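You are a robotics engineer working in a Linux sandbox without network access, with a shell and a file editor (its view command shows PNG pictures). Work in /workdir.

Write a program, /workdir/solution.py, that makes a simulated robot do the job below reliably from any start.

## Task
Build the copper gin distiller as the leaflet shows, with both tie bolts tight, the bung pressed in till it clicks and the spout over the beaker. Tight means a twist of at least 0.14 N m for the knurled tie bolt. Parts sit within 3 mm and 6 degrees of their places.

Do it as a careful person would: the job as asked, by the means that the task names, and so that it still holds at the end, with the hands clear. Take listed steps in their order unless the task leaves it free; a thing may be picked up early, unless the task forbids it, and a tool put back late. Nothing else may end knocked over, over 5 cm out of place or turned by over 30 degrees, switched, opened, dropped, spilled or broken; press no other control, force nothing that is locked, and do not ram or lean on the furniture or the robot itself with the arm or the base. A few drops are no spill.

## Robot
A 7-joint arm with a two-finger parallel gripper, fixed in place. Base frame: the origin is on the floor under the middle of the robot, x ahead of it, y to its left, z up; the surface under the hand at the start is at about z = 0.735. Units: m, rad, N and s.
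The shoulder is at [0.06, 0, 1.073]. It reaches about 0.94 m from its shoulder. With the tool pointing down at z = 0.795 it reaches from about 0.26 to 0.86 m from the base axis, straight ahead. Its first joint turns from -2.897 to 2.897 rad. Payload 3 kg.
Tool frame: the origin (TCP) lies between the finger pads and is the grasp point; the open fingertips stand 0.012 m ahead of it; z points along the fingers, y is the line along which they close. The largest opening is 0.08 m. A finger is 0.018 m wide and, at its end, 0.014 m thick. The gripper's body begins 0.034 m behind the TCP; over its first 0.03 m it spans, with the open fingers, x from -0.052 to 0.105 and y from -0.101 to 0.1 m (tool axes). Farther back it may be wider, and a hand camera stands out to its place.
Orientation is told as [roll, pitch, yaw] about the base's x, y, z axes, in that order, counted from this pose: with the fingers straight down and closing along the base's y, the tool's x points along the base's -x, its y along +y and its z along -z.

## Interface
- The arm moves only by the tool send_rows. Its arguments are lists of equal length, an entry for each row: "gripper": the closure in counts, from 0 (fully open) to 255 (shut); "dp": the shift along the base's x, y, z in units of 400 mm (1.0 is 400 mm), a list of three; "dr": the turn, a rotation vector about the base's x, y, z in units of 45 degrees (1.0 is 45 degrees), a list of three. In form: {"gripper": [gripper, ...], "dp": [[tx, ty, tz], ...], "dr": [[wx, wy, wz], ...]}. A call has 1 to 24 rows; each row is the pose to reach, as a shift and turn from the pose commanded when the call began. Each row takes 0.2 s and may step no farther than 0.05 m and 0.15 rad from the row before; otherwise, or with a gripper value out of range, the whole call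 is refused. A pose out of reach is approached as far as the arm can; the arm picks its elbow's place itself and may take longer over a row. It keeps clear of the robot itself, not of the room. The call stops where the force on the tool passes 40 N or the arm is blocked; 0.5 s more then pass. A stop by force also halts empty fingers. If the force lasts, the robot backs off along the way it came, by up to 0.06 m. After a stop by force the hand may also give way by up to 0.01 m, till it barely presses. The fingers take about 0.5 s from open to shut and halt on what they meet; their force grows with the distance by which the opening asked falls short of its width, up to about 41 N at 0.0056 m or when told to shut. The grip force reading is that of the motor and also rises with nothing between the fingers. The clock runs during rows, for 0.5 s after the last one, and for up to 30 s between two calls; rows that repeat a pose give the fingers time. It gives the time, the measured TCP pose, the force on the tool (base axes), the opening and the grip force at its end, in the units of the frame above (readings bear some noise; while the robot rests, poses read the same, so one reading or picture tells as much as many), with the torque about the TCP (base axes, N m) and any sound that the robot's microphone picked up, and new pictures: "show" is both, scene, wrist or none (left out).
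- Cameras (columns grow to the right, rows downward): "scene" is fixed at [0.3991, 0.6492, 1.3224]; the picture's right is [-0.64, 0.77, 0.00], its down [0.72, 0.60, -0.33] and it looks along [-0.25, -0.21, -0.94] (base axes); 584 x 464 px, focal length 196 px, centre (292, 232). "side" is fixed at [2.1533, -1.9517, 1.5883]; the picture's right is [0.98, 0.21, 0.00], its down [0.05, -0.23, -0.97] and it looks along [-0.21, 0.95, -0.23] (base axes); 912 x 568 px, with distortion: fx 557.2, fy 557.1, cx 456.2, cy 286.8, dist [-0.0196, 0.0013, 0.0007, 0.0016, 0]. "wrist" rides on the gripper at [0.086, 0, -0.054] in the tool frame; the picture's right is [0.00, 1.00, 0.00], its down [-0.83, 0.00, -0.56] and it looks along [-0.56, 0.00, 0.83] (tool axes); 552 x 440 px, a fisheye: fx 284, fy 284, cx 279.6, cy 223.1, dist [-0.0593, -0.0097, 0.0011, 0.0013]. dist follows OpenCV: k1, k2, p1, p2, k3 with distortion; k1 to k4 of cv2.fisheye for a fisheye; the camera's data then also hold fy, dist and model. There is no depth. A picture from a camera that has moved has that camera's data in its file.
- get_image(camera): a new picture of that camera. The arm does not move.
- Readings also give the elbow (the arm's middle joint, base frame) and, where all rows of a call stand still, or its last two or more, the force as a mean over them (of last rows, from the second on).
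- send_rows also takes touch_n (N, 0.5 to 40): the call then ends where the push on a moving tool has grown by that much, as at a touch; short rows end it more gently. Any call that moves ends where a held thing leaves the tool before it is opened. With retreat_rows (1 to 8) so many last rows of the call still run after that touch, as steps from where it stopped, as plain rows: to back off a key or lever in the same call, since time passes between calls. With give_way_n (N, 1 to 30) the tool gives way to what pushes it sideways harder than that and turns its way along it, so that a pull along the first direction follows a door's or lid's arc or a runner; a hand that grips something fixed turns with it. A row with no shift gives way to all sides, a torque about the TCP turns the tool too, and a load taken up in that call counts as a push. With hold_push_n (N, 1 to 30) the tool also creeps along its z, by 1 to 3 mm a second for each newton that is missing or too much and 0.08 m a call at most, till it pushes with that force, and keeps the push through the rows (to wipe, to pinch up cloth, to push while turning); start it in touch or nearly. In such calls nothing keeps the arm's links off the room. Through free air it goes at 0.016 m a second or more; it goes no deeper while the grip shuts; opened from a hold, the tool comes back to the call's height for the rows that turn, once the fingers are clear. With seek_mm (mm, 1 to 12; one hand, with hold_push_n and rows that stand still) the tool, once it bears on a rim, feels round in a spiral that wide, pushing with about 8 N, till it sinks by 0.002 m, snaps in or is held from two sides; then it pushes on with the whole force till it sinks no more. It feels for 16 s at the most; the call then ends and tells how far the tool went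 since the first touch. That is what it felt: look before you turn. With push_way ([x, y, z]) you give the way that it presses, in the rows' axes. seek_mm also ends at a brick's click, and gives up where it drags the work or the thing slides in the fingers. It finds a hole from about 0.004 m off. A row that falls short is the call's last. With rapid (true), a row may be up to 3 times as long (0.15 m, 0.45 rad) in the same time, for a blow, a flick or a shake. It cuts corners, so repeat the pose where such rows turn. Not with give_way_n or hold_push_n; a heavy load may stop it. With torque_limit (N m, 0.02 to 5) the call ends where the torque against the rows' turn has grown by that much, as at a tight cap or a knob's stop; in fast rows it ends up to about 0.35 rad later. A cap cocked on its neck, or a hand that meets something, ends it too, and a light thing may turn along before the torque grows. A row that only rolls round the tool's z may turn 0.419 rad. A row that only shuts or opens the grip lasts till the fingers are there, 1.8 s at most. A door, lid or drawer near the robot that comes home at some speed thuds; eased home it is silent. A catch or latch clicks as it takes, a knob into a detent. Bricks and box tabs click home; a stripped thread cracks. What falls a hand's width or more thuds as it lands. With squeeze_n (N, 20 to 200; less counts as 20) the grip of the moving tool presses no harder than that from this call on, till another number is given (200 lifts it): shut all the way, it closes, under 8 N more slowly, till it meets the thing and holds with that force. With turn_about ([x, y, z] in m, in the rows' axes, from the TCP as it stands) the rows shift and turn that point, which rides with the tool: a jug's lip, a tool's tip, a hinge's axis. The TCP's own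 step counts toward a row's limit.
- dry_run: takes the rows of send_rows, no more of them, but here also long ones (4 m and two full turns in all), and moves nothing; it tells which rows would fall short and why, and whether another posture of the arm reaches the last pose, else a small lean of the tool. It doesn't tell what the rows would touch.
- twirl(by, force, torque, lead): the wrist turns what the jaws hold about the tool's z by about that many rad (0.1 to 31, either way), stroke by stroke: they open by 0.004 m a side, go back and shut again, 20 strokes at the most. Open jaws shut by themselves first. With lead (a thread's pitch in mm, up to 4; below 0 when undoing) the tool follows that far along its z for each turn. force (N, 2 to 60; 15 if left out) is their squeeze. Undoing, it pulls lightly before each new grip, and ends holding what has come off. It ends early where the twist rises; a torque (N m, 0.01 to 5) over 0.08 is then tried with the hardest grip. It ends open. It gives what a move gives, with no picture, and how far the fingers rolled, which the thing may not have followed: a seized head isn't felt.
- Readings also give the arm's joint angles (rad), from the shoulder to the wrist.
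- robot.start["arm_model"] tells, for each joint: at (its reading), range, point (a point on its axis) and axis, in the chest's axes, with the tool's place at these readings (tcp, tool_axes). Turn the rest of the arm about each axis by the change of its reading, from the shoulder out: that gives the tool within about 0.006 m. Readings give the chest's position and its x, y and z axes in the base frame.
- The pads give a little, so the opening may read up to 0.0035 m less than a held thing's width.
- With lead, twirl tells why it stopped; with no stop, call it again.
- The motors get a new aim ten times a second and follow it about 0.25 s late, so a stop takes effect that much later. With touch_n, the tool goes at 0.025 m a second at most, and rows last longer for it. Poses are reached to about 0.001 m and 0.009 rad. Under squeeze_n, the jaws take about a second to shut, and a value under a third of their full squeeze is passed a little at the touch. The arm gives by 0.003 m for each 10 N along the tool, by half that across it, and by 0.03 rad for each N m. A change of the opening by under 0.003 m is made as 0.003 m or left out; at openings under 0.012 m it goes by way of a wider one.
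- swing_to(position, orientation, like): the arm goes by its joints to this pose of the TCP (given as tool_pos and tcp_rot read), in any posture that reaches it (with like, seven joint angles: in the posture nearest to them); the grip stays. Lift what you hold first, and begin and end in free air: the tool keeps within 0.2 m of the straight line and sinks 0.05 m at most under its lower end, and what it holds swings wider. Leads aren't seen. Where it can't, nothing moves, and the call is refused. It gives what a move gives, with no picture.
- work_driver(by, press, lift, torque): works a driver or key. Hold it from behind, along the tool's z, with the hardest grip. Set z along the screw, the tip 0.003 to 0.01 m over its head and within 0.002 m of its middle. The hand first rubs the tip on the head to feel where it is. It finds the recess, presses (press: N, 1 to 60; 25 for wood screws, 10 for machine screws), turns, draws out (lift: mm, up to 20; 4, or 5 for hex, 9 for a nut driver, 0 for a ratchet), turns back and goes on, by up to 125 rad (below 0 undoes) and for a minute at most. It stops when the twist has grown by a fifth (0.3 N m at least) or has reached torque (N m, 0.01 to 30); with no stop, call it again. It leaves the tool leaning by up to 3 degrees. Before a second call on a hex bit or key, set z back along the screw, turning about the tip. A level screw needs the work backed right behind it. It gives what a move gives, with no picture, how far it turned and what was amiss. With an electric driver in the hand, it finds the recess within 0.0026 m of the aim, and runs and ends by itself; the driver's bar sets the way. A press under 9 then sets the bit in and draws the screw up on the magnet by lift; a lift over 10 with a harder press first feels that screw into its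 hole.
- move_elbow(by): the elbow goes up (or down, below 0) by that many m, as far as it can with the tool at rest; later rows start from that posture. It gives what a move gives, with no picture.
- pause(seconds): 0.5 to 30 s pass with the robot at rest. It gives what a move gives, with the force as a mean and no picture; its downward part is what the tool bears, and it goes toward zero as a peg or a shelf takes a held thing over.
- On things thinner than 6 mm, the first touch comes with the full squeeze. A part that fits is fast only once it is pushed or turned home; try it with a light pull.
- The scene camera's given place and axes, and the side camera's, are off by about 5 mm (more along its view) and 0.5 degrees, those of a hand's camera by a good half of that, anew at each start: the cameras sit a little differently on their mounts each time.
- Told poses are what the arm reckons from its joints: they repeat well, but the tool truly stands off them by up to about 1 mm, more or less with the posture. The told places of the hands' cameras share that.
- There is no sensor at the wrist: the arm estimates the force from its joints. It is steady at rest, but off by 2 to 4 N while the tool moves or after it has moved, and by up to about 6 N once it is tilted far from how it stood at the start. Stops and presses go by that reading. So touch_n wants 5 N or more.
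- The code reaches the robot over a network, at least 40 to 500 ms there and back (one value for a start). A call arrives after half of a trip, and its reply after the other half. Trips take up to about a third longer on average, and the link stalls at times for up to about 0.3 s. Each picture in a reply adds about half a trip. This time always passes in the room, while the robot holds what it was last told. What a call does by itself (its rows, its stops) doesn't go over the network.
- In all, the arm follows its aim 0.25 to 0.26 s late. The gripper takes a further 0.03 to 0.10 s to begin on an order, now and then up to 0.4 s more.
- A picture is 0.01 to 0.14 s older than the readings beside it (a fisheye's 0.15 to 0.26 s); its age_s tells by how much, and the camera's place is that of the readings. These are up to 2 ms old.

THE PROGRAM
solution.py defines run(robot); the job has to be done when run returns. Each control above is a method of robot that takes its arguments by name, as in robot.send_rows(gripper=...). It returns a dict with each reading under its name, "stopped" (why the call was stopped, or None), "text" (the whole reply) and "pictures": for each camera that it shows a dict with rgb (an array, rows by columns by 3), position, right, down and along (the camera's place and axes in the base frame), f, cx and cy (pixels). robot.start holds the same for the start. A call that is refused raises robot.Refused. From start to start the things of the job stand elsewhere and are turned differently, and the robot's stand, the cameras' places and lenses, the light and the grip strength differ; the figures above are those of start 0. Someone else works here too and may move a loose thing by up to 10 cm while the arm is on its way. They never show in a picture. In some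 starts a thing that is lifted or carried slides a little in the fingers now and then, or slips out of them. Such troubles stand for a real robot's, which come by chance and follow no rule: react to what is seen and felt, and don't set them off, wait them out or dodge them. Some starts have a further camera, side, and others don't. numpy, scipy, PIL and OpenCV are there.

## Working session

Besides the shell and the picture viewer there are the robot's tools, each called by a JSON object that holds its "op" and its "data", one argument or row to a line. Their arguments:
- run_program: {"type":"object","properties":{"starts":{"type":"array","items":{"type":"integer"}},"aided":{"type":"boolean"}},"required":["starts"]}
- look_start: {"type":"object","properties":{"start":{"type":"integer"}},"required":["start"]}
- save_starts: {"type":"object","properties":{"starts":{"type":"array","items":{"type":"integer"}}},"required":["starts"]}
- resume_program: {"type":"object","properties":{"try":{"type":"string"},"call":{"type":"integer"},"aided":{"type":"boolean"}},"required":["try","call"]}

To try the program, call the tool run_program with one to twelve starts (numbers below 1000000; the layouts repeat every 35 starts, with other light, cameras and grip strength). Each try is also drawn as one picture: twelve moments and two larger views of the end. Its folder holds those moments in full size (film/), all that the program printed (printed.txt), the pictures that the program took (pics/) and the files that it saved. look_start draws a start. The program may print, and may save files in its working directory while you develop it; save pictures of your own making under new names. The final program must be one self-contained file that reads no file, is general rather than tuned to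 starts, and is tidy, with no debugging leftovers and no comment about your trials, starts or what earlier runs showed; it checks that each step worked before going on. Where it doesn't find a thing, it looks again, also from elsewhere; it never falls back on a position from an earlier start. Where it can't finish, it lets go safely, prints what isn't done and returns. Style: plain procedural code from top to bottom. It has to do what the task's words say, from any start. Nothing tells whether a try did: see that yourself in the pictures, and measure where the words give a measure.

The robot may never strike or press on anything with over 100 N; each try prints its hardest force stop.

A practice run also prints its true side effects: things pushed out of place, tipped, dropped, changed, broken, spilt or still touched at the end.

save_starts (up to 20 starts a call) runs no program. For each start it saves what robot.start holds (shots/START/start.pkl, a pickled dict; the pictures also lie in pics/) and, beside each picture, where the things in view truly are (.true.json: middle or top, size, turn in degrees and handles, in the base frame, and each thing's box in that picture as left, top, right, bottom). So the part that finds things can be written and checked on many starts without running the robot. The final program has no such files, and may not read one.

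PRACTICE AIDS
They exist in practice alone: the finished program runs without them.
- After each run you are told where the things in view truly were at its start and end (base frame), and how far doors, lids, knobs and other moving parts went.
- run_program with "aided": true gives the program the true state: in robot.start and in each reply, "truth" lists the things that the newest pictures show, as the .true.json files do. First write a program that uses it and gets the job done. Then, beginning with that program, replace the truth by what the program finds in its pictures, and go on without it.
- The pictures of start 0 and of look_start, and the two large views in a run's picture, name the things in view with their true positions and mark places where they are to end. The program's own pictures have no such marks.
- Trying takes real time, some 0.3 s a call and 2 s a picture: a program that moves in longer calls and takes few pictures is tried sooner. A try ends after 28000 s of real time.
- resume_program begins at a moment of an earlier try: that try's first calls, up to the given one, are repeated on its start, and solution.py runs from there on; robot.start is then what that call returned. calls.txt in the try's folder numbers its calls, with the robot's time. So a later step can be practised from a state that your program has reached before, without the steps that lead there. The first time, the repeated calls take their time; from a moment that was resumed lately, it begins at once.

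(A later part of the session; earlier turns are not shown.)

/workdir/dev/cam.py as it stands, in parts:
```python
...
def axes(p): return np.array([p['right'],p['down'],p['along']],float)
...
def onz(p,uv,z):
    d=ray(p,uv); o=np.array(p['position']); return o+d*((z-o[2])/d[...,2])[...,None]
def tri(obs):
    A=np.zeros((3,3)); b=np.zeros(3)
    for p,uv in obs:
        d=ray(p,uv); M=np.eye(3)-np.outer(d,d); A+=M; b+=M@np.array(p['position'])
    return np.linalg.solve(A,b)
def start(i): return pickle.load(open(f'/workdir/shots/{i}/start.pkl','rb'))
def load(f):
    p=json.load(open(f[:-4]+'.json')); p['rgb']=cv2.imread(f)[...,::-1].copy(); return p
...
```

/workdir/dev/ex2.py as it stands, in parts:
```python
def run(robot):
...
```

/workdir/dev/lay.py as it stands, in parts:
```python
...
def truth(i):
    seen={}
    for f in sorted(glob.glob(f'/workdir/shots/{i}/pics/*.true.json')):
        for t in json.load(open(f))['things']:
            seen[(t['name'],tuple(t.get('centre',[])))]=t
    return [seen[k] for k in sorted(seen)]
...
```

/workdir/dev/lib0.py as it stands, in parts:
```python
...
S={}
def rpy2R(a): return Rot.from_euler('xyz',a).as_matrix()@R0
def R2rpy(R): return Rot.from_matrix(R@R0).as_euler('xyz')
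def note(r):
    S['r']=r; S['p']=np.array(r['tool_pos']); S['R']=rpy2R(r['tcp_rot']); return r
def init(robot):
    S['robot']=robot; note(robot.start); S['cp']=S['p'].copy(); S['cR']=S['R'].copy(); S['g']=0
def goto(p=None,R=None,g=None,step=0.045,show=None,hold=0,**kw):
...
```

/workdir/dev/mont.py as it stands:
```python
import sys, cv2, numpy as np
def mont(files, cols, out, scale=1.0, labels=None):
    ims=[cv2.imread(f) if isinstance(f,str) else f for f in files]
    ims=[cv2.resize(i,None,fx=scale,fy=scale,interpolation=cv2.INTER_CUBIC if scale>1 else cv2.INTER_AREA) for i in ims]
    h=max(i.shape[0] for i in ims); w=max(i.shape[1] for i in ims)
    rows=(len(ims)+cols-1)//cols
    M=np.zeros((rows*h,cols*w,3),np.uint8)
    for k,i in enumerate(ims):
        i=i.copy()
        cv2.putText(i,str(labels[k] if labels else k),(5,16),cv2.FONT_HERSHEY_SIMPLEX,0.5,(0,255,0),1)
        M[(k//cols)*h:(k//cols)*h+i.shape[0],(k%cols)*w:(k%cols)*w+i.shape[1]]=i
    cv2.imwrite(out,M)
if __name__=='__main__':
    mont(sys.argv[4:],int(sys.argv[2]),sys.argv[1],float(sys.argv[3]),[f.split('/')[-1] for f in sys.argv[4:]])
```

View /workdir/dev/m1.png

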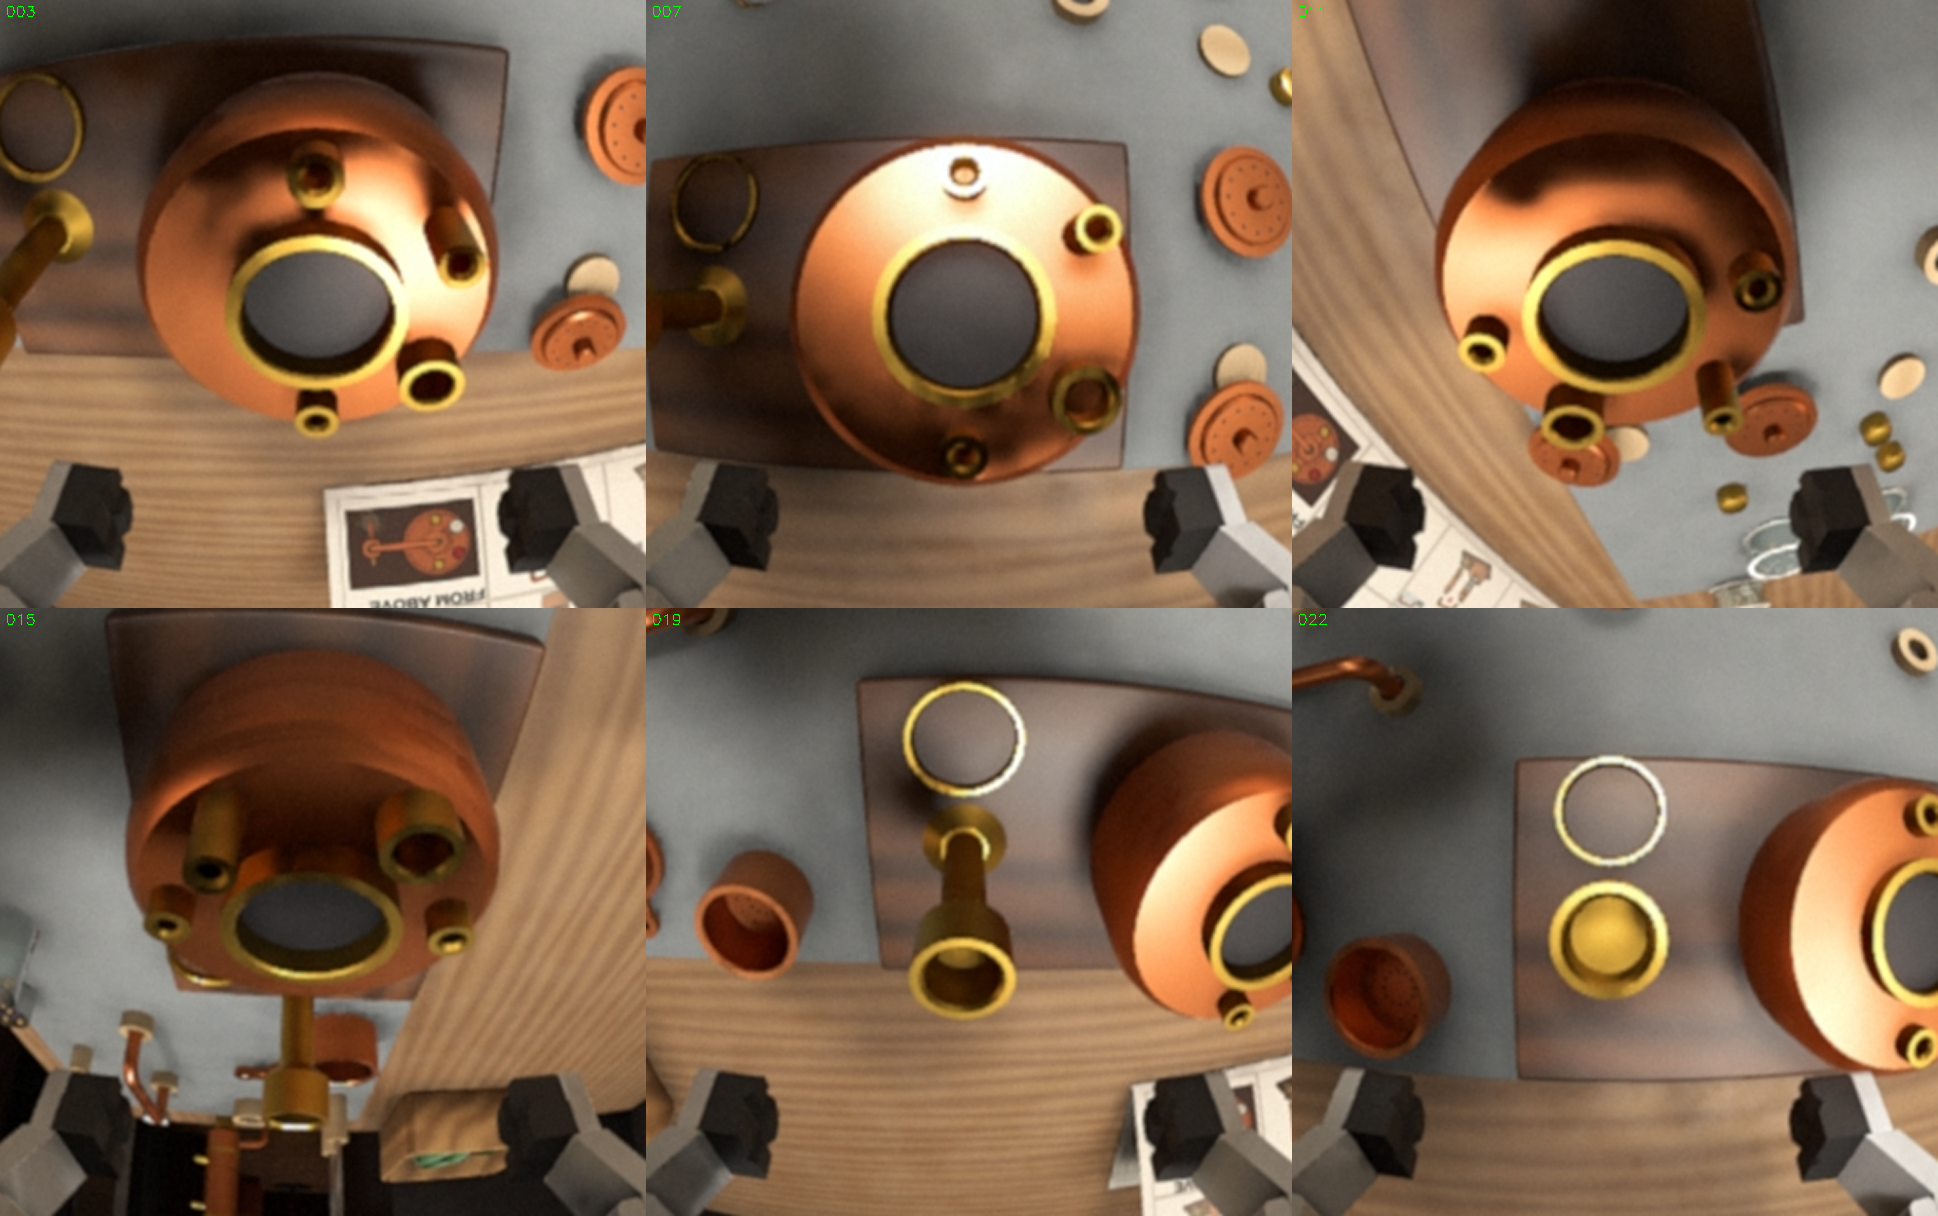

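View /workdir/dev/m2.png

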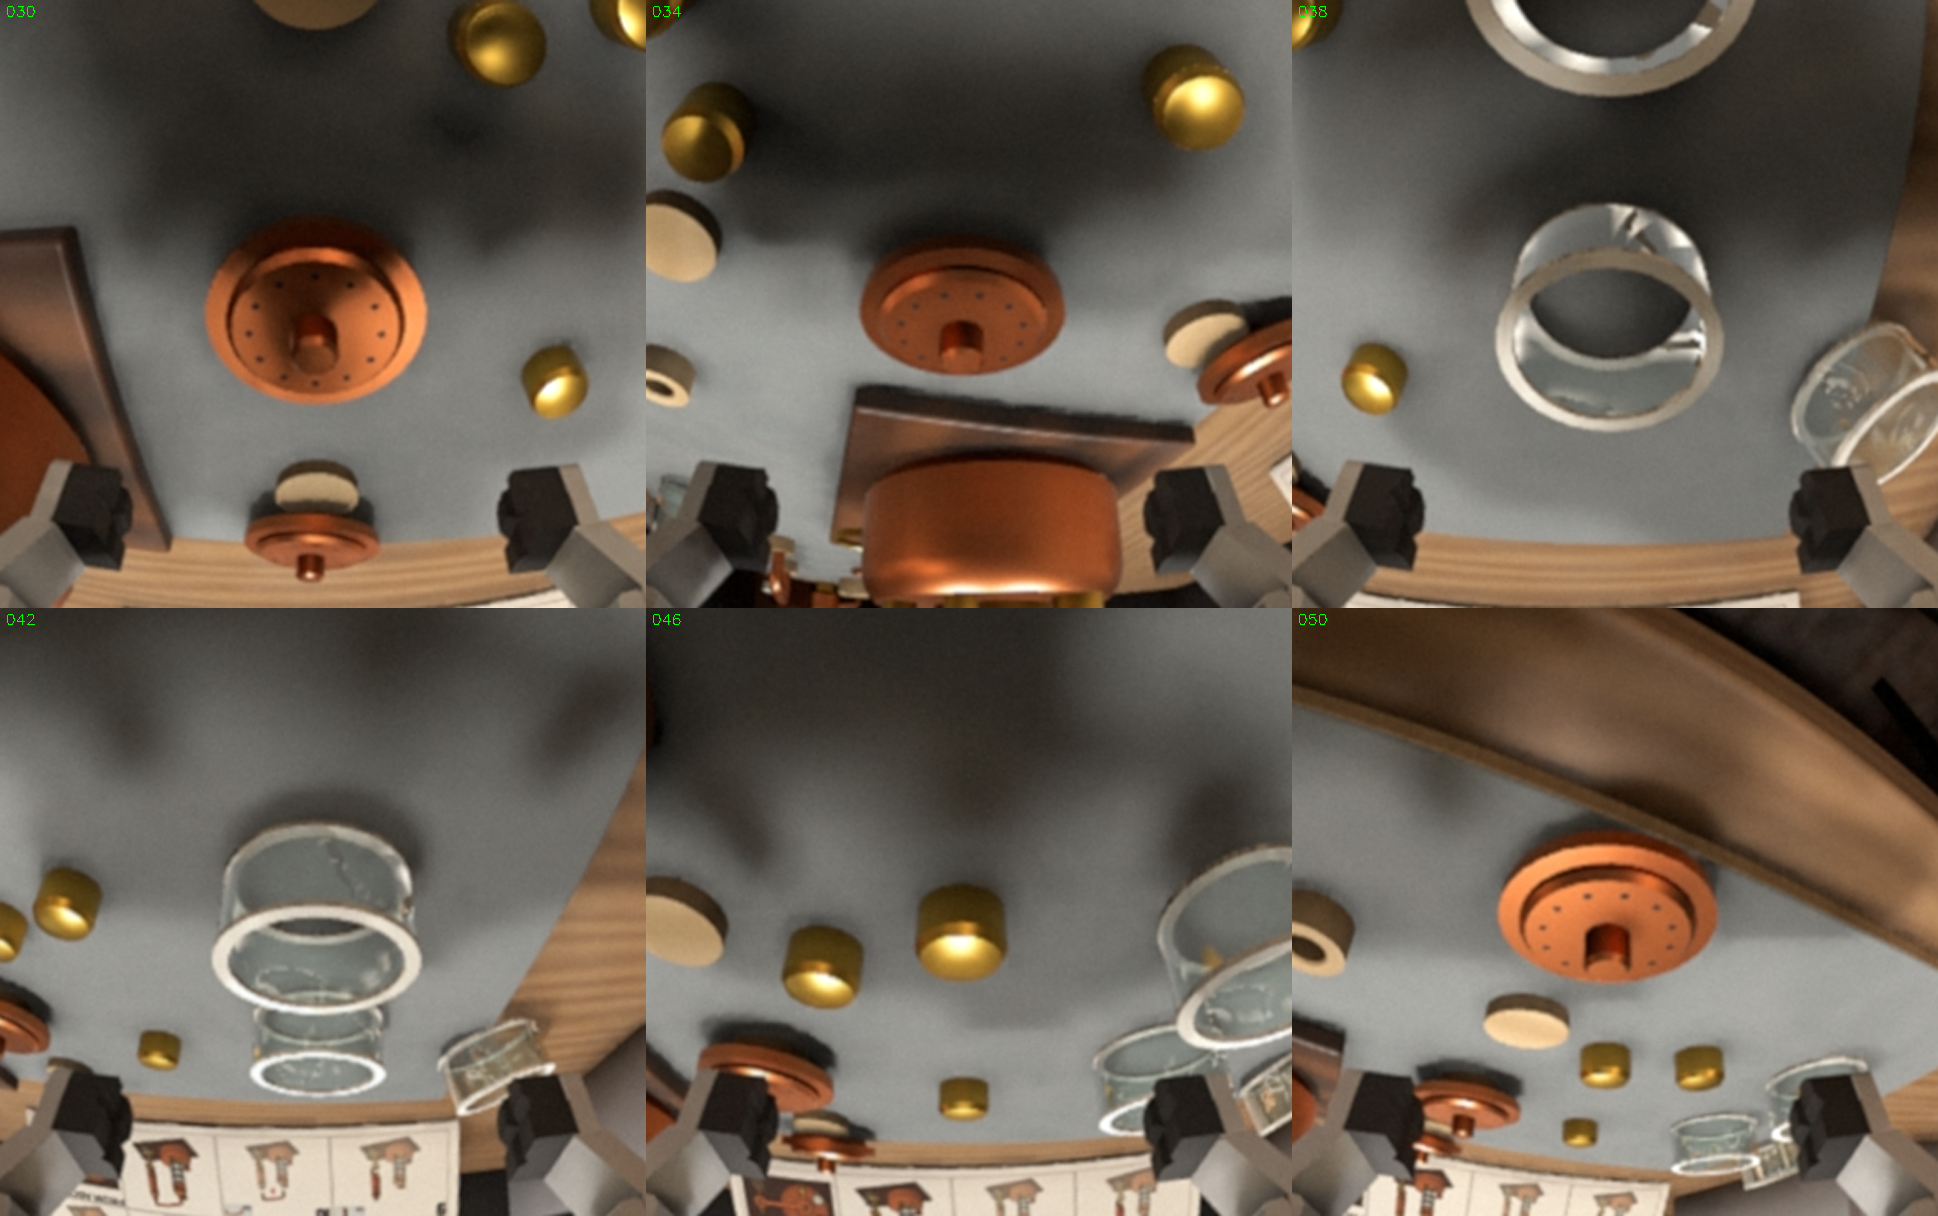

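View /workdir/dev/m3.png

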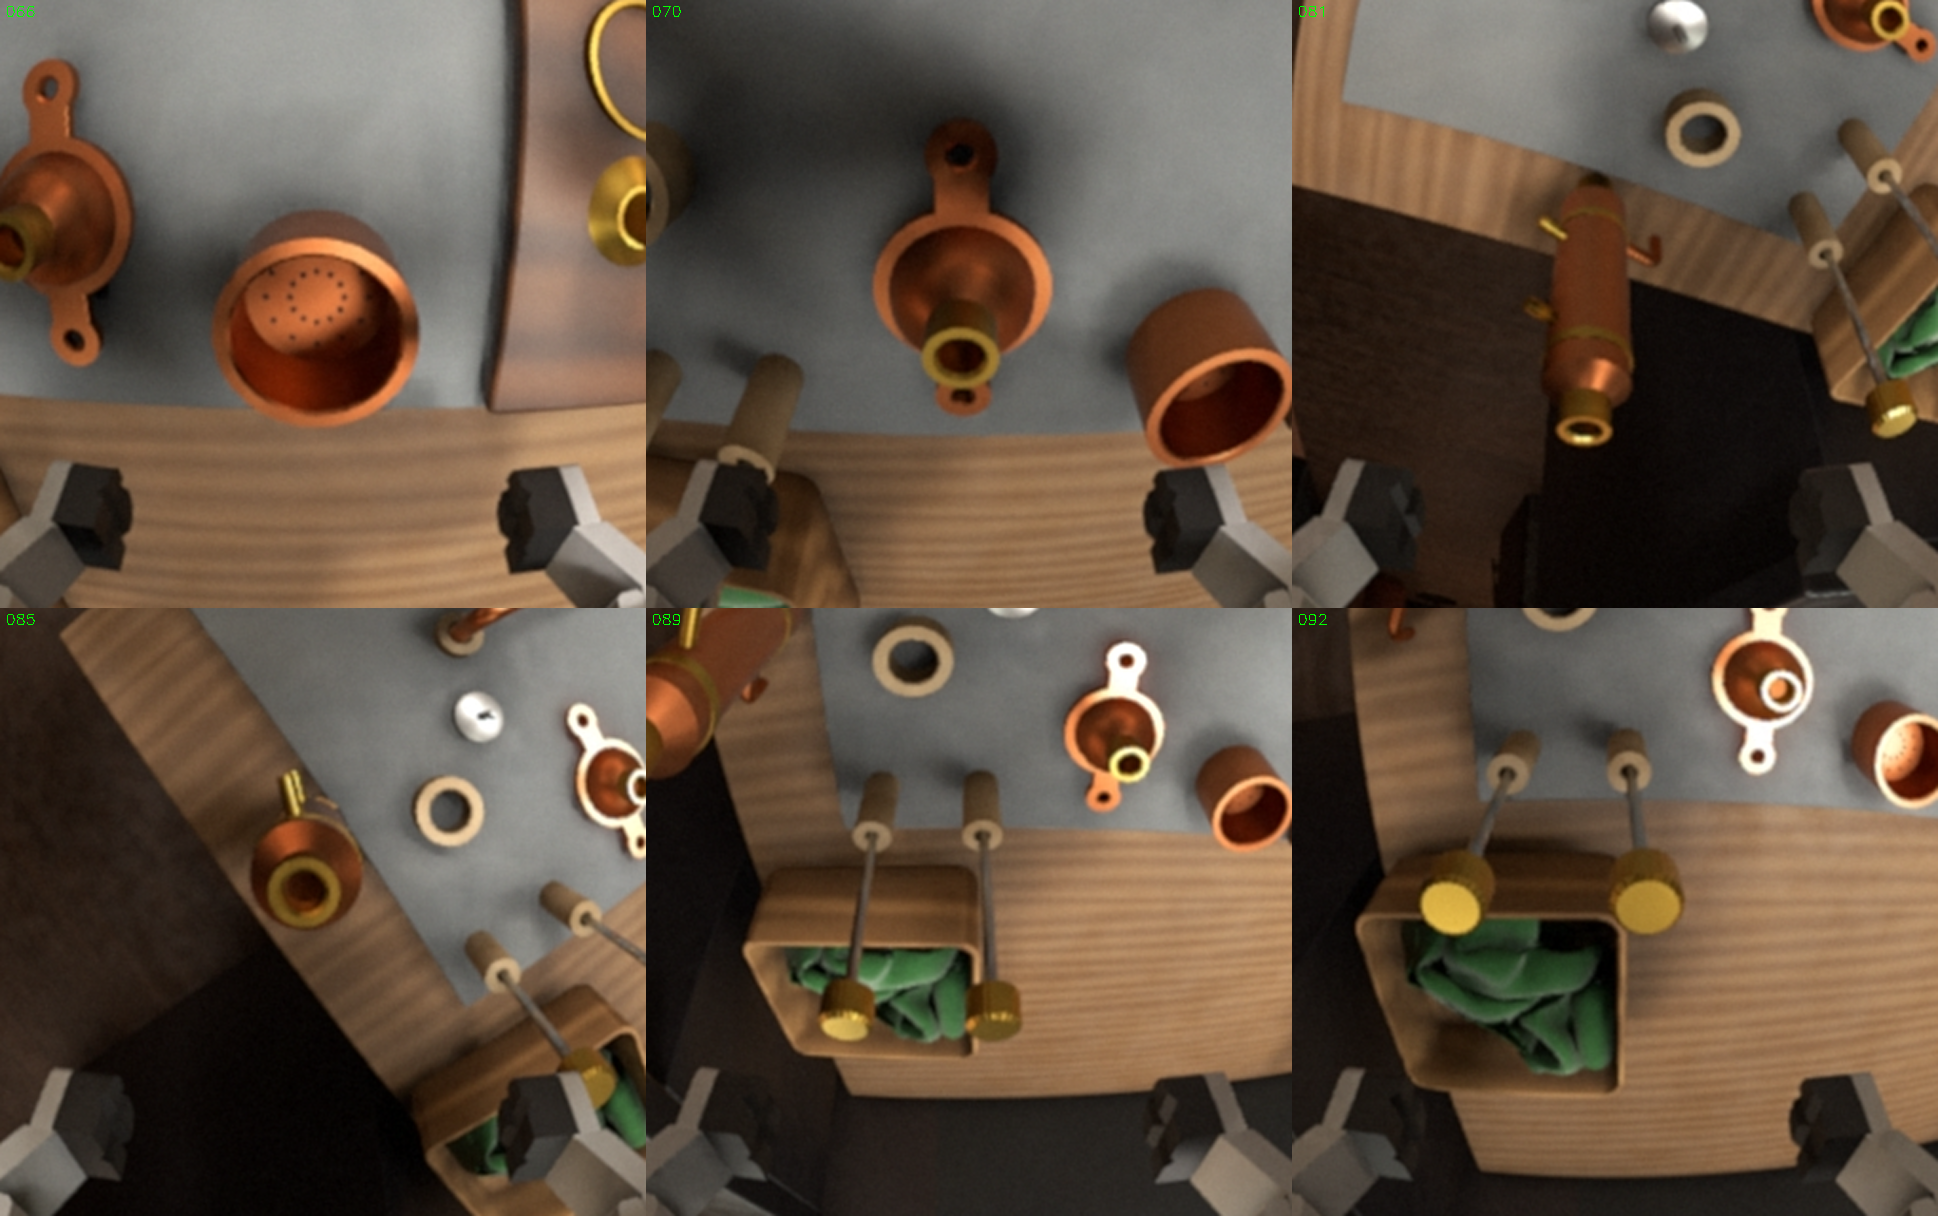

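```bash
cd /workdir/dev
python3 - <<'E'
from cam import *
from scipy.spatial.transform import Rotation as Rot
R0=np.diag([-1.,1,-1])
for i in range(0,35,4):
    d=start(i); w=d['pictures']['wrist']; R=Rot.from_euler('xyz',d['tcp_rot']).as_matrix()@R0
    m=d['arm_model']
    print(i,(R.T@(w['position']-d['tool_pos'])).round(4),(axes(w)@R).round(4).tolist(),w['cx'],w['cy'],w['f'],w['dist'],np.round(np.array(m['tcp'])+d['chest position']-d['tool_pos'],4))
E
cat > lib1.py <<'E'
ARM={}
def rot(v): return Rot.from_rotvec(v).as_matrix()
def arm_init(st):
    m=st['arm_model']; c=np.array(st['chest position'])
    ax=np.array(m['axis']); ax/=np.linalg.norm(ax,axis=1,keepdims=True)
    ARM.update(at=np.array(m['at']),lim=np.array(m['range']),pt=np.array(m['point'])+c,ax=ax,p=np.array(m['tcp'])+c,R=Rot.from_matrix(np.array(m['tool_axes']).T).as_matrix())
def fk(q):
    R=np.eye(3); t=np.zeros(3); P=[]; A=[]
    Q=rot(ARM['ax']*(q-ARM['at'])[:,None])
    for i in range(7):
        P.append(R@ARM['pt'][i]+t); A.append(R@ARM['ax'][i])
        R=R@Q[i]; t=P[-1]-R@ARM['pt'][i]
    return R@ARM['p']+t,R@ARM['R'],np.array(P),np.array(A)
def ik(p,R,q=None):
    az=np.arctan2(p[1],p[0]-0.06); yaw=R2rpy(R)[2]
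    rest=np.array([az,0.2,0,2.1,0,0.9,(az-yaw+0.785+np.pi)%(2*np.pi)-np.pi-0.785])
    q=rest.copy() if q is None else np.array(q)
    lo,hi=ARM['lim'][:,0]+0.05,ARM['lim'][:,1]-0.05
    W=np.array([1,1,0.25,1,0.6,1,1.])
    for it in range(60):
        fp,fR,P,A=fk(q)
        e=np.r_[p-fp,0.3*Rot.from_matrix(R@fR.T).as_rotvec()]
        if np.linalg.norm(e)<3e-4: return q
        J=np.vstack([np.cross(A,fp-P).T,0.3*A.T]); w=W.copy()
        for _ in range(2):
            Jw=J*w; dq=w*(Jw.T@np.linalg.solve(Jw@Jw.T+2e-4*np.eye(6),e))
            w[((q>=hi)&(dq>0))|((q<=lo)&(dq<0))]=0
        q=np.clip(q+dq/max(1,np.abs(dq).max()/0.4),lo,hi)
    return None
def swing(p,R):
    q=ik(np.array(p,float),R)
    if q is None: print('no ik',p); return None
    try: r=note(S['robot'].swing_to(position=[float(v) for v in p],orientation=R2rpy(R).tolist(),like=q.tolist()))
    except S['robot'].Refused as e: print('refused',e); return None
    S['cp']=np.array(p,float); S['cR']=R
    print('swing',r['t'],np.round(p,4),r['tool_pos'],q.round(2),np.round(r['joint angles'],2))
    return r
E
cat lib0.py lib1.py > tmp.py; cat >> tmp.py <<'E'
from cam import start
arm_init(start(4))
for z in (0.755,0.8,0.87,0.95,1.05,1.15,1.25):
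  for lean in (0,0.3,-0.3):
    ok=[x for x in np.arange(0.15,1.0,0.01) if ik(np.array([x,0.0,z]),rpy2R([0,lean,0])) is not None]
    print(z,lean,round(min(ok),2),round(max(ok),2),len(ok),ik(np.array([min(ok),0.0,z]),rpy2R([0,lean,0])).round(2))
E
time python3 tmp.py
```

```text
0 [ 0.0861  0.0003 -0.0544] [[-0.002, 1.0, 0.0011], [-0.8269, -0.001, -0.5623], [-0.5623, -0.0019, 0.8269]] 279.6 223.1 284.0 [-0.0593 -0.0097  0.0011  0.0013] [ 0.0001 -0.0002 -0.0001]
4 [ 0.0865  0.0007 -0.0545] [[-0.0001, 1.0, -0.0006], [-0.8268, -0.0004, -0.5625], [-0.5625, 0.0005, 0.8268]] 279.6 223.1 284.0 [-0.0593 -0.0097  0.0011  0.0013] [-0.0002  0.0002  0.0001]
8 [ 0.0861  0.0002 -0.0545] [[0.0003, 1.0, 0.0003], [-0.827, 0.0004, -0.5622], [-0.5622, -0.0001, 0.827]] 279.6 223.1 284.0 [-0.0593 -0.0097  0.0011  0.0013] [0.     0.0001 0.    ]
12 [ 0.0864  0.0004 -0.0546] [[0.0006, 1.0, 0.0004], [-0.8272, 0.0006, -0.562], [-0.562, 0.0, 0.8272]] 279.6 223.1 284.0 [-0.0593 -0.0097  0.0011  0.0013] [ 0.0001 -0.0001  0.0002]
16 [ 0.0862  0.0002 -0.0545] [[0.0008, 1.0, -0.0004], [-0.8279, 0.0004, -0.5609], [-0.5609, 0.0008, 0.8279]] 279.6 223.1 284.0 [-0.0593 -0.0097  0.0011  0.0013] [-0.0002  0.      0.    ]
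20 [ 0.0865  0.0004 -0.0543] [[-0.0005, 1.0, 0.0006], [-0.8264, -0.0001, -0.5631], [-0.5631, -0.0007, 0.8264]] 279.6 223.1 284.0 [-0.0593 -0.0097  0.0011  0.0013] [-0.0002  0.0001  0.0002]
24 [ 0.0862  0.0002 -0.0544] [[0.0012, 1.0, 0.0002], [-0.8266, 0.0011, -0.5629], [-0.5629, 0.0005, 0.8266]] 279.6 223.1 284.0 [-0.0593 -0.0097  0.0011  0.0013] [0.0002 0.     0.0001]
28 [ 0.0862  0.0002 -0.0545] [[0.0022, 1.0, 0.0013], [-0.8273, 0.0025, -0.5619], [-0.5619, 0.0001, 0.8273]] 279.6 223.1 284.0 [-0.0593 -0.0097  0.0011  0.0013] [0.0001 0.     0.0003]
32 [ 0.0863  0.     -0.0545] [[-0.0001, 1.0, 0.0001], [-0.8272, 0.0, -0.562], [-0.562, -0.0001, 0.8272]] 279.6 223.1 284.0 [-0.0593 -0.0097  0.0011  0.0013] [-0.0002 -0.0001 -0.0001]
0.755 0 0.19 0.85 59 [ 0.37  0.29 -0.13  2.96  2.81  0.11 -2.57]
0.755 0.3 0.15 0.79 59 [-0.12  0.43  0.47  2.97  2.25 -0.12 -1.9 ]
0.755 -0.3 0.42 0.9 49 [ 0.    0.46 -0.    2.89  0.   -0.51 -0.  ]
0.8 0 0.22 0.86 55 [-0.22  0.11  0.4   2.93  2.77 -0.12 -2.59]
0.8 0.3 0.31 0.8 50 [-0.    0.   -0.    2.98 -0.    0.47 -0.  ]
0.8 -0.3 0.27 0.91 52 [-1.44 -0.15  1.72  2.99  2.79  0.16 -2.49]
0.87 0 0.38 0.86 49 [-0.   -0.23 -0.    2.98 -0.    0.4  -0.  ]
0.87 0.3 0.32 0.8 49 [-0.   -0.28 -0.    2.96 -0.    0.77 -0.  ]
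0.87 -0.3 0.28 0.92 55 [ 0.26 -0.28 -0.01  2.98  2.66 -0.17 -2.42]
0.95 0 0.32 0.86 52 [-0.99 -1.52  1.17  2.99  1.17  1.58 -0.85]
0.95 0.3 0.25 0.79 52 [-0.99 -1.57  1.15  2.99  0.92  1.82 -0.89]
0.95 -0.3 0.39 0.92 53 [-0.85 -1.04  1.13  2.99  1.3   0.89 -0.82]
1.05 0 0.25 0.84 58 [-0.8  -1.6   0.61  2.99  0.62  1.73 -0.71]
1.05 0.3 0.2 0.77 58 [-0.   -1.26 -0.    2.98 -0.    1.72 -0.  ]
1.05 -0.3 0.34 0.9 56 [-0.83 -1.5   0.77  2.99  0.97  1.39 -0.74]
1.15 0 0.15 0.8 66 [-0.   -1.64 -0.    2.82 -0.    1.96 -0.  ]
1.15 0.3 0.15 0.73 59 [-0.   -1.37 -0.    2.74 -0.    2.07 -0.  ]
1.15 -0.3 0.22 0.88 67 [-0.   -1.68 -0.    2.92 -0.    1.59 -0.  ]
1.25 0 0.15 0.75 61 [-0.   -1.41 -0.    2.5  -0.    2.06 -0.  ]
1.25 0.3 0.15 0.68 54 [-0.   -1.2  -0.    2.42 -0.    2.22 -0.  ]
1.25 -0.3 0.15 0.83 69 [-0.   -1.64 -0.    2.6  -0.    1.89 -0.  ]
real	0m6.915s
user	0m7.069s
sys	0m0.040s
```

```bash
cd /workdir/dev; python3 - <<'E'
from cam import *
from lay import truth
for t in truth(12): print(t['name'],t['centre'],t['yaw'],t['tilt'])
d=start(12); print({k:v for k,v in d['pictures']['scene'].items() if k!='rgb'})
from mont import mont
mont(['../shots/12/pics/000_scene.png','../shots/12/pics/000_wrist.png'],2,'m1.png',1.3)
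d=start(4)
import glob
a=load('../runs/005_start4/pics/089_wrist.png'); b=load('../runs/005_start4/pics/092_wrist.png')
f=lambda x,y,c,r:((x-646*c)/1.9+110,(y-608*r)/1.9+60)
print(tri([(a,f(845,1026,1,1)),(b,f(1450,908,2,1))]),tri([(a,f(994,1026,1,1)),(b,f(1647,908,2,1))]))
print(tri([(a,f(872,835,1,1)),(b,f(1508,773,2,1))]),tri([(a,f(982,835,1,1)),(b,f(1630,772,2,1))]))
E
```

```text
botanical basket [0.442, 0.212, 0.757] 43.0 0
botanical chamber [0.608, -0.045, 0.764] -90.0 0
bubble cap [0.428, 0.415, 0.752] -90.0 0
bubble cap [0.51, 0.472, 0.752] 66.0 0
bubble cap [0.613, 0.435, 0.752] 72.0 0
bubble plate [0.397, 0.043, 0.756] 107.0 0
bubble plate [0.472, 0.344, 0.756] 86.0 0
bubble plate [0.632, 0.349, 0.76] -47.0 13
condenser [0.547, -0.344, 0.822] 43.0 0
dial thermometer [0.571, -0.205, 0.762] 117.0 0
distiller head [0.578, -0.135, 0.766] -90.0 0
receiving beaker [0.42, 0.12, 0.771] -156.0 0
sight glass [0.355, 0.393, 0.758] -129.0 0
sight glass [0.428, 0.495, 0.758] -90.0 0
sight glass [0.569, 0.528, 0.758] -3.0 0
swan neck pipe [0.448, -0.115, 0.773] -90.0 0
{'position': array([0.0526, 0.499 , 1.3235]), 'right': array([-0.3908, -0.9205,  0.    ]), 'down': array([-0.5819,  0.2471, -0.7748]), 'along': array([ 0.7132, -0.3028, -0.6322]), 'f': 285.2, 'cx': 292.0, 'cy': 232.0, 'age_s': 0.024}
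[ 0.52944358 -0.27021981  0.91056071] [ 0.5304932  -0.20894089  0.90921544]
[ 0.52534052 -0.27152364  0.79410074] [ 0.52567299 -0.21127363  0.794947  ]
```

View /workdir/dev/m1.png

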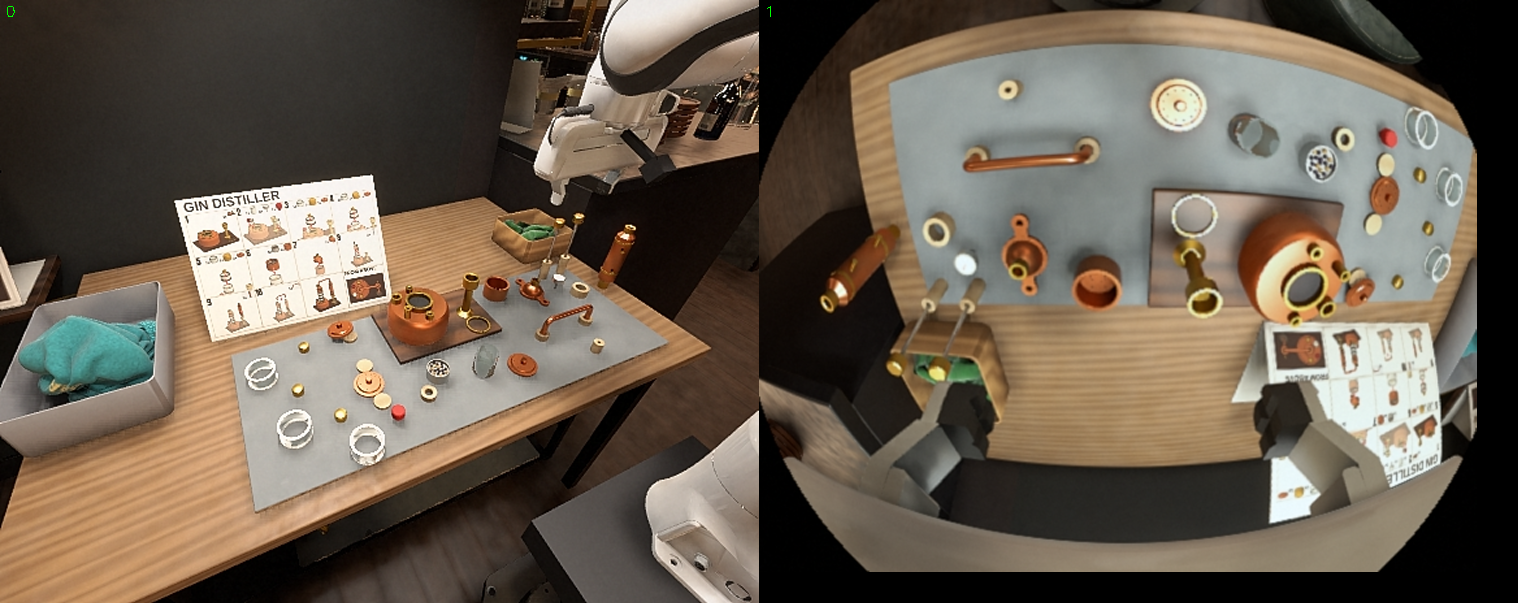

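```bash
cd /workdir/dev; python3 - <<'E'
from cam import *
d=start(12); s=d['pictures']['scene']; w=d['pictures']['wrist']; A=np.array
print(tri([(s,A((398,410))/1.3),(w,A((1388-759,136))/1.3)]), onz(w,A((1388-759,136))/1.3,0.772),onz(w,A((1178-759,104))/1.3,0.76))
E
cat > ex3.py <<'E'
def run(robot):
    init(robot); arm_init(robot.start)
    sc=robot.start['pictures']['scene']; c=sc['position']; al=sc['along']; dn=sc['down']; rt=sc['right']
    def facing(t,spin=0):
        z=dn*np.cos(t)-al*np.sin(t); x=al*np.cos(t)+dn*np.sin(t)
        x=x-z*(x@z); x/=np.linalg.norm(x); z/=np.linalg.norm(z)
        return np.array([x,np.cross(z,x),z]).T@rot([0,0,spin])
    def snap(tag,cam='scene'):
        r=goto(hold=2,show=cam); print(tag,r['t'],r['tool_pos'],r['tcp_rot'],r['finger_gap'],r['finger_force'])
    for spin in (np.pi/2,np.pi,-np.pi/2,0):
        if swing(c+0.33*al+0.11*dn,facing(0,spin)): snap('hand %.1f'%spin)
    def tell(name,p,yaw,spins=(0,),lift=0.1,d=0.12,off=0,tilts=(0,0.45)):
        R=rpy2R([0,0,yaw]); p=np.array(p)
        swing([p[0],p[1],1.05],R)
        goto(p+[0,0,0.05],R,show='wrist',hold=2); r=goto(p,R,touch_n=10); print(name,r['stopped'],r['tool_pos'])
        p=S['p'].copy()
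        r=goto(g=255,hold=4,squeeze_n=30,show='wrist'); print(r['text'])
        goto([p[0],p[1],1.0+lift],R)
        for sp in spins:
            for t in tilts:
                if swing(c+d*al-off*dn,facing(t,sp)): snap(name,'both' if t==0 else 'scene')
        swing([p[0],p[1],1.0+lift],R); goto(p+[0,0,0.02],R); r=goto(p,R,touch_n=8); print('put',r['stopped'],r['tool_pos'])
        goto(g=0,hold=3); goto([p[0],p[1],1.05],R)
    tell('plate',[0.397,0.043,0.7575],0,(np.pi,))
    tell('cap',[0.428,0.415,0.759],0,(np.pi,),d=0.1)
    tell('glass',[0.428,0.495,0.768],0,(np.pi,))
    tell('bung',[BX,BY,0.772],0,(np.pi,),d=0.1)
    tell('chamber',[0.608,-0.045,0.78],np.pi/2,(np.pi,))
    tell('head',[0.578,-0.135,0.788],-np.pi/2,(np.pi,))
    tell('beaker',[0.42,0.12,0.79],0,(np.pi,),tilts=(0,))
    tell('pipe',[0.448,-0.115,0.797],np.pi/2,(np.pi/2,),d=0.16,tilts=(0,))
    tell('cond',[0.547,-0.344,0.885],np.radians(43),(np.pi/2,),lift=0.15,d=0.2,off=0.06,tilts=(0,0.4))
    tell('bolt',[0.628,-0.21,0.906],np.pi/2,(np.pi,),lift=0.15,d=0.2,off=0.06,tilts=(0,))
E
```

```text
[0.38621311 0.31912969 0.76797341] [0.38187015 0.31211698 0.772     ] [0.39206238 0.04150915 0.76      ]
```

```bash
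cd /workdir/dev; sed -i 's/BX,BY/0.388,0.316/' ex3.py; cat lib0.py lib1.py ex3.py > ../solution.py
```

```text
(no output)
```

{"op": "run_program", "data": {
  "starts": [12],
  "aided": true
}}

```text
start 12: the program ran to its end; ended at 302 s after 142 calls; force stops 1, the hardest at 40 N; side effects: none; picture: runs/006_start12/film.png
truly, at the start (base frame, m): bubble plate middle [0.632, 0.349, 0.76], turned -47.0 degrees; bubble cap middle [0.51, 0.472, 0.752], turned 66.0 degrees; sight glass middle [0.569, 0.528, 0.758], turned -3.0 degrees; bubble plate middle [0.472, 0.344, 0.756], turned 86.0 degrees; bubble cap middle [0.613, 0.435, 0.752], turned 72.0 degrees; sight glass middle [0.355, 0.393, 0.758], turned -129.0 degrees; bubble plate middle [0.397, 0.043, 0.756], turned 107.0 degrees; bubble cap middle [0.428, 0.415, 0.752], turned -90.0 degrees; sight glass middle [0.428, 0.495, 0.758], turned -90.0 degrees; botanical chamber middle [0.608, -0.045, 0.764], turned -90.0 degrees; botanical basket middle [0.442, 0.212, 0.757], turned 43.0 degrees; distiller head middle [0.578, -0.135, 0.766], turned -90.0 degrees; condenser middle [0.547, -0.344, 0.822], turned 43.0 degrees; swan neck pipe middle [0.448, -0.115, 0.773], turned -90.0 degrees; dial thermometer middle [0.571, -0.205, 0.762], turned 117.0 degrees; receiving beaker middle [0.42, 0.12, 0.771], turned -156.0 degrees
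truly, at the end (base frame, m): bubble plate middle [0.632, 0.35, 0.76], turned -47.0 degrees; bubble cap middle [0.51, 0.472, 0.752], turned 66.0 degrees; sight glass middle [0.569, 0.528, 0.758], turned -3.0 degrees; bubble plate middle [0.472, 0.344, 0.756], turned 86.0 degrees; bubble cap middle [0.613, 0.435, 0.752], turned 72.0 degrees; sight glass middle [0.355, 0.393, 0.758], turned -129.0 degrees; bubble plate middle [0.398, 0.043, 0.756], turned 102.0 degrees; bubble cap middle [0.428, 0.415, 0.752], turned -90.0 degrees; sight glass middle [0.429, 0.495, 0.758], turned -88.0 degrees; botanical chamber middle [0.608, -0.045, 0.764], turned -90.0 degrees; botanical basket middle [0.442, 0.212, 0.757], turned 43.0 degrees; distiller head middle [0.578, -0.134, 0.766], turned -90.0 degrees; condenser middle [0.552, -0.35, 0.822], turned 43.0 degrees; swan neck pipe middle [0.448, -0.115, 0.773], turned -90.0 degrees; dial thermometer middle [0.571, -0.205, 0.762], turned 117.0 degrees; receiving beaker middle [0.422, 0.119, 0.771], turned -155.0 degrees
 -0.46 -0.    2.46  0.    1.14 -1.86] [-0.26 -0.46 -0.03  2.46 -0.02  1.14 -1.84]
put None [0.4481, -0.1142, 0.7969]
swing 248.4 [ 0.547 -0.344  1.05 ] [0.5472, -0.3431, 1.0504] [-0.62  0.16 -0.    1.92  0.    1.06 -1.37] [-0.58  0.16 -0.03  1.91  0.    1.07 -1.37]
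cond None [0.5473, -0.344, 0.8849]
t: 255.4
tool_pos: [0.5473, -0.344, 0.8849]
tcp_rot: [0.003, 0.002, 0.752]
ft_force: [0.0, 1.0, 0.0]
mean force: [0.0, 0.8, 0.15]
torque: [-0.04, 0.26, 0.15]
finger_gap: 0.0383
finger_force: 27.6
joint angles: [-0.585, 0.398, -0.031, 2.042, 0.016, 0.705, -1.377]
elbow: [0.224, -0.1119, 1.3319]
joints allow a turn about the tool's z of: [4.014, -2.967]
chest position: [0.0002, -0.0001, 1.073]
chest axes: [[1.0, 0.0, 0.0], [0.0, 1.0, 0.0], [0.0, 0.0, 1.0]]
stops so far: 1, the hardest at 40 N
swing 260.7 [0.2302 0.4236 1.2435] [0.2295, 0.4233, 1.2438] [ 0.91 -0.27 -0.01  2.    0.66  1.61 -0.3 ] [ 0.9  -0.28  0.01  2.    0.65  1.61 -0.3 ]
cond 261.9 [0.23, 0.4236, 1.2435] [0.686, 0.002, 1.173] 0.0377 27.0
swing 263.4 [0.2302 0.4236 1.2435] [0.2295, 0.4232, 1.244] [ 0.79 -0.21 -0.01  2.06  0.98  1.77 -0.44] [ 0.78 -0.21 -0.    2.06  0.98  1.77 -0.44]
cond 264.6 [0.2298, 0.4234, 1.2436] [1.082, 0.002, 1.168] 0.0377 26.9
swing 267.7 [ 0.5473 -0.344   1.15  ] [0.5474, -0.3446, 1.1503] [-0.61  0.11 -0.    1.73  0.    1.3  -1.37] [-0.5   0.11 -0.12  1.72  0.01  1.31 -1.37]
put None [0.5472, -0.3441, 0.8857]
swing 276.1 [ 0.628 -0.21   1.05 ] [0.6278, -0.21, 1.0501] [-0.35  0.19 -0.    1.88  0.    1.07 -1.92] [-0.39  0.19  0.03  1.87 -0.    1.08 -1.92]
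bolt None [0.6278, -0.21, 0.9062]
t: 282.5
tool_pos: [0.6276, -0.2101, 0.9063]
tcp_rot: [0.004, -0.004, 1.567]
ft_force: [-1.7, -0.9, 0.5]
mean force: [-1.71, -0.71, 0.54]
torque: [0.04, 0.23, -0.07]
finger_gap: 0.022
finger_force: 26.9
joint angles: [-0.382, 0.382, 0.03, 2.0, -0.012, 0.764, -1.913]
elbow: [0.2411, -0.07, 1.335]
joints allow a turn about the tool's z of: [4.538, -2.269]
chest position: [0.0002, -0.0001, 1.073]
chest axes: [[1.0, 0.0, 0.0], [0.0, 1.0, 0.0], [0.0, 0.0, 1.0]]
stops so far: 1, the hardest at 40 N
swing 289.6 [0.2302 0.4236 1.2435] [0.23, 0.4239, 1.2438] [ 0.91 -0.27 -0.01  2.    0.66  1.61  1.27] [ 0.9  -0.27  0.01  2.    0.66  1.62  1.26]
bolt 290.8 [0.2304, 0.4239, 1.2438] [-0.002, 0.684, -0.398] 0.022 27.1
swing 296.0 [ 0.6278 -0.21    1.15  ] [0.6278, -0.2102, 1.1501] [-0.35  0.14 -0.    1.69  0.    1.31 -1.93] [-0.3   0.13 -0.06  1.7   0.    1.31 -1.93]
put None [0.6271, -0.2103, 0.9065]
```

```bash
cd /workdir/dev; grep -E "^(swing|plate|cap|glass|bung|chamber|head|beaker|pipe|cond|bolt|put|hand|refused|no ik|finger_gap|stop)" ../runs/006_start12/printed.txt | grep -v "^swing" | grep -v "stops so far" | cut -c1-150; ls ../runs/006_start12/pics/*scene.png | xargs -n1 basename | tr '\n' ' '; python3 - <<'E'
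import glob,cv2
from mont import mont
fs=sorted(glob.glob('../runs/006_start12/pics/*_scene.png'))[1:]
L=[f.split('/')[-1][:3] for f in fs]
mont([cv2.imread(f)[:400,80:500] for f in fs[:4]],2,'m1.png',1.9,L[:4])
mont([cv2.imread(f)[90:370,150:430] for f in fs[4:16]],4,'m2.png',1.7,L[4:16])
mont([cv2.imread(f)[40:460,120:460] for f in fs[16:]],3,'m3.png',1.6,L[16:])
E
```

```text
hand 1.6 3.6 [0.2239, 0.4264, 1.0296] [0.684, 0.004, 1.171] 0.08 0.0
hand 3.1 7.8 [0.2238, 0.4263, 1.0296] [0.001, 0.683, -0.4] 0.08 0.1
hand -1.6 16.1 [0.2239, 0.4263, 1.0296] [-0.684, 0.001, -1.97] 0.08 0.0
hand 0.0 20.2 [0.2238, 0.4264, 1.0298] [-0.002, -0.683, 2.744] 0.08 0.0
plate stopped in row 2: the force on the tool changed by as much as was asked; the commanded pose now lies on the row's line, as far along as the tool
finger_gap: 0.0795
stopped in row 1: the force on the tool passed its limit at 40 N (the readings are from after the stop); the commanded pose is now the measured one
plate 36.3 [0.1382, 0.4622, 1.2475] [-0.002, 0.684, -0.403] 0.0 21.4
plate 39.1 [0.1382, 0.4628, 1.2476] [0.001, 1.131, -0.398] 0.0 20.7
put stopped in row 1: the force on the tool changed by as much as was asked; the commanded pose now lies on the row's line, as far along as the tool g
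cap stopped in row 2: the force on the tool changed by as much as was asked; the commanded pose now lies on the row's line, as far along as the tool g
finger_gap: 0.0
cap 64.1 [0.1238, 0.4688, 1.2606] [0.0, 0.684, -0.399] 0.0 20.4
cap 66.9 [0.1242, 0.4687, 1.2604] [0.002, 1.131, -0.403] 0.0 21.7
put None [0.429, 0.4161, 0.7849]
glass None [0.4282, 0.4953, 0.7683]
finger_gap: 0.0545
glass 90.1 [0.138, 0.4626, 1.2479] [-0.003, 0.684, -0.401] 0.0545 27.2
glass 92.8 [0.1381, 0.4627, 1.2479] [0.004, 1.136, -0.4] 0.0545 27.1
put None [0.4282, 0.4956, 0.769]
bung None [0.3883, 0.3165, 0.7714]
finger_gap: 0.0226
bung 116.5 [0.1243, 0.4689, 1.2605] [-0.002, 0.681, -0.4] 0.0223 26.6
bung 119.3 [0.1242, 0.4686, 1.2605] [-0.003, 1.133, -0.407] 0.0223 26.9
put None [0.3882, 0.3169, 0.7716]
chamber None [0.608, -0.0454, 0.7804]
finger_gap: 0.0577
chamber 148.4 [0.1384, 0.4628, 1.2476] [-0.002, 0.684, -0.4] 0.0577 26.9
chamber 151.2 [0.138, 0.4628, 1.2477] [0.009, 1.129, -0.391] 0.0577 27.1
put None [0.608, -0.0454, 0.7805]
head None [0.578, -0.1347, 0.7882]
finger_gap: 0.0197
head 180.7 [0.1387, 0.4631, 1.2474] [0.002, 0.684, -0.402] 0.0197 27.0
head 183.5 [0.1379, 0.4626, 1.2482] [0.005, 1.138, -0.398] 0.0197 26.9
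put None [0.578, -0.1341, 0.7884]
beaker None [0.4202, 0.1196, 0.7899]
finger_gap: 0.0415
beaker 208.5 [0.1384, 0.4625, 1.2475] [0.002, 0.684, -0.398] 0.0415 27.2
put None [0.42, 0.1192, 0.7905]
pipe None [0.448, -0.1147, 0.7968]
finger_gap: 0.0107
pipe 235.3 [0.1665, 0.4504, 1.2228] [0.682, -0.002, 1.169] 0.0107 26.8
put None [0.4481, -0.1142, 0.7969]
cond None [0.5473, -0.344, 0.8849]
finger_gap: 0.0383
cond 261.9 [0.23, 0.4236, 1.2435] [0.686, 0.002, 1.173] 0.0377 27.0
cond 264.6 [0.2298, 0.4234, 1.2436] [1.082, 0.002, 1.168] 0.0377 26.9
put None [0.5472, -0.3441, 0.8857]
bolt None [0.6278, -0.21, 0.9062]
finger_gap: 0.022
bolt 290.8 [0.2304, 0.4239, 1.2438] [-0.002, 0.684, -0.398] 0.022 27.1
put None [0.6271, -0.2103, 0.9065]
000_scene.png 002_scene.png 004_scene.png 007_scene.png 009_scene.png 018_scene.png 020_scene.png 036_scene.png 038_scene.png 053_scene.png 055_scene.png 070_scene.png 072_scene.png 087_scene.png 089_scene.png 104_scene.png 106_scene.png 120_scene.png 134_scene.png 147_scene.png 149_scene.png 162_scene.png 
```

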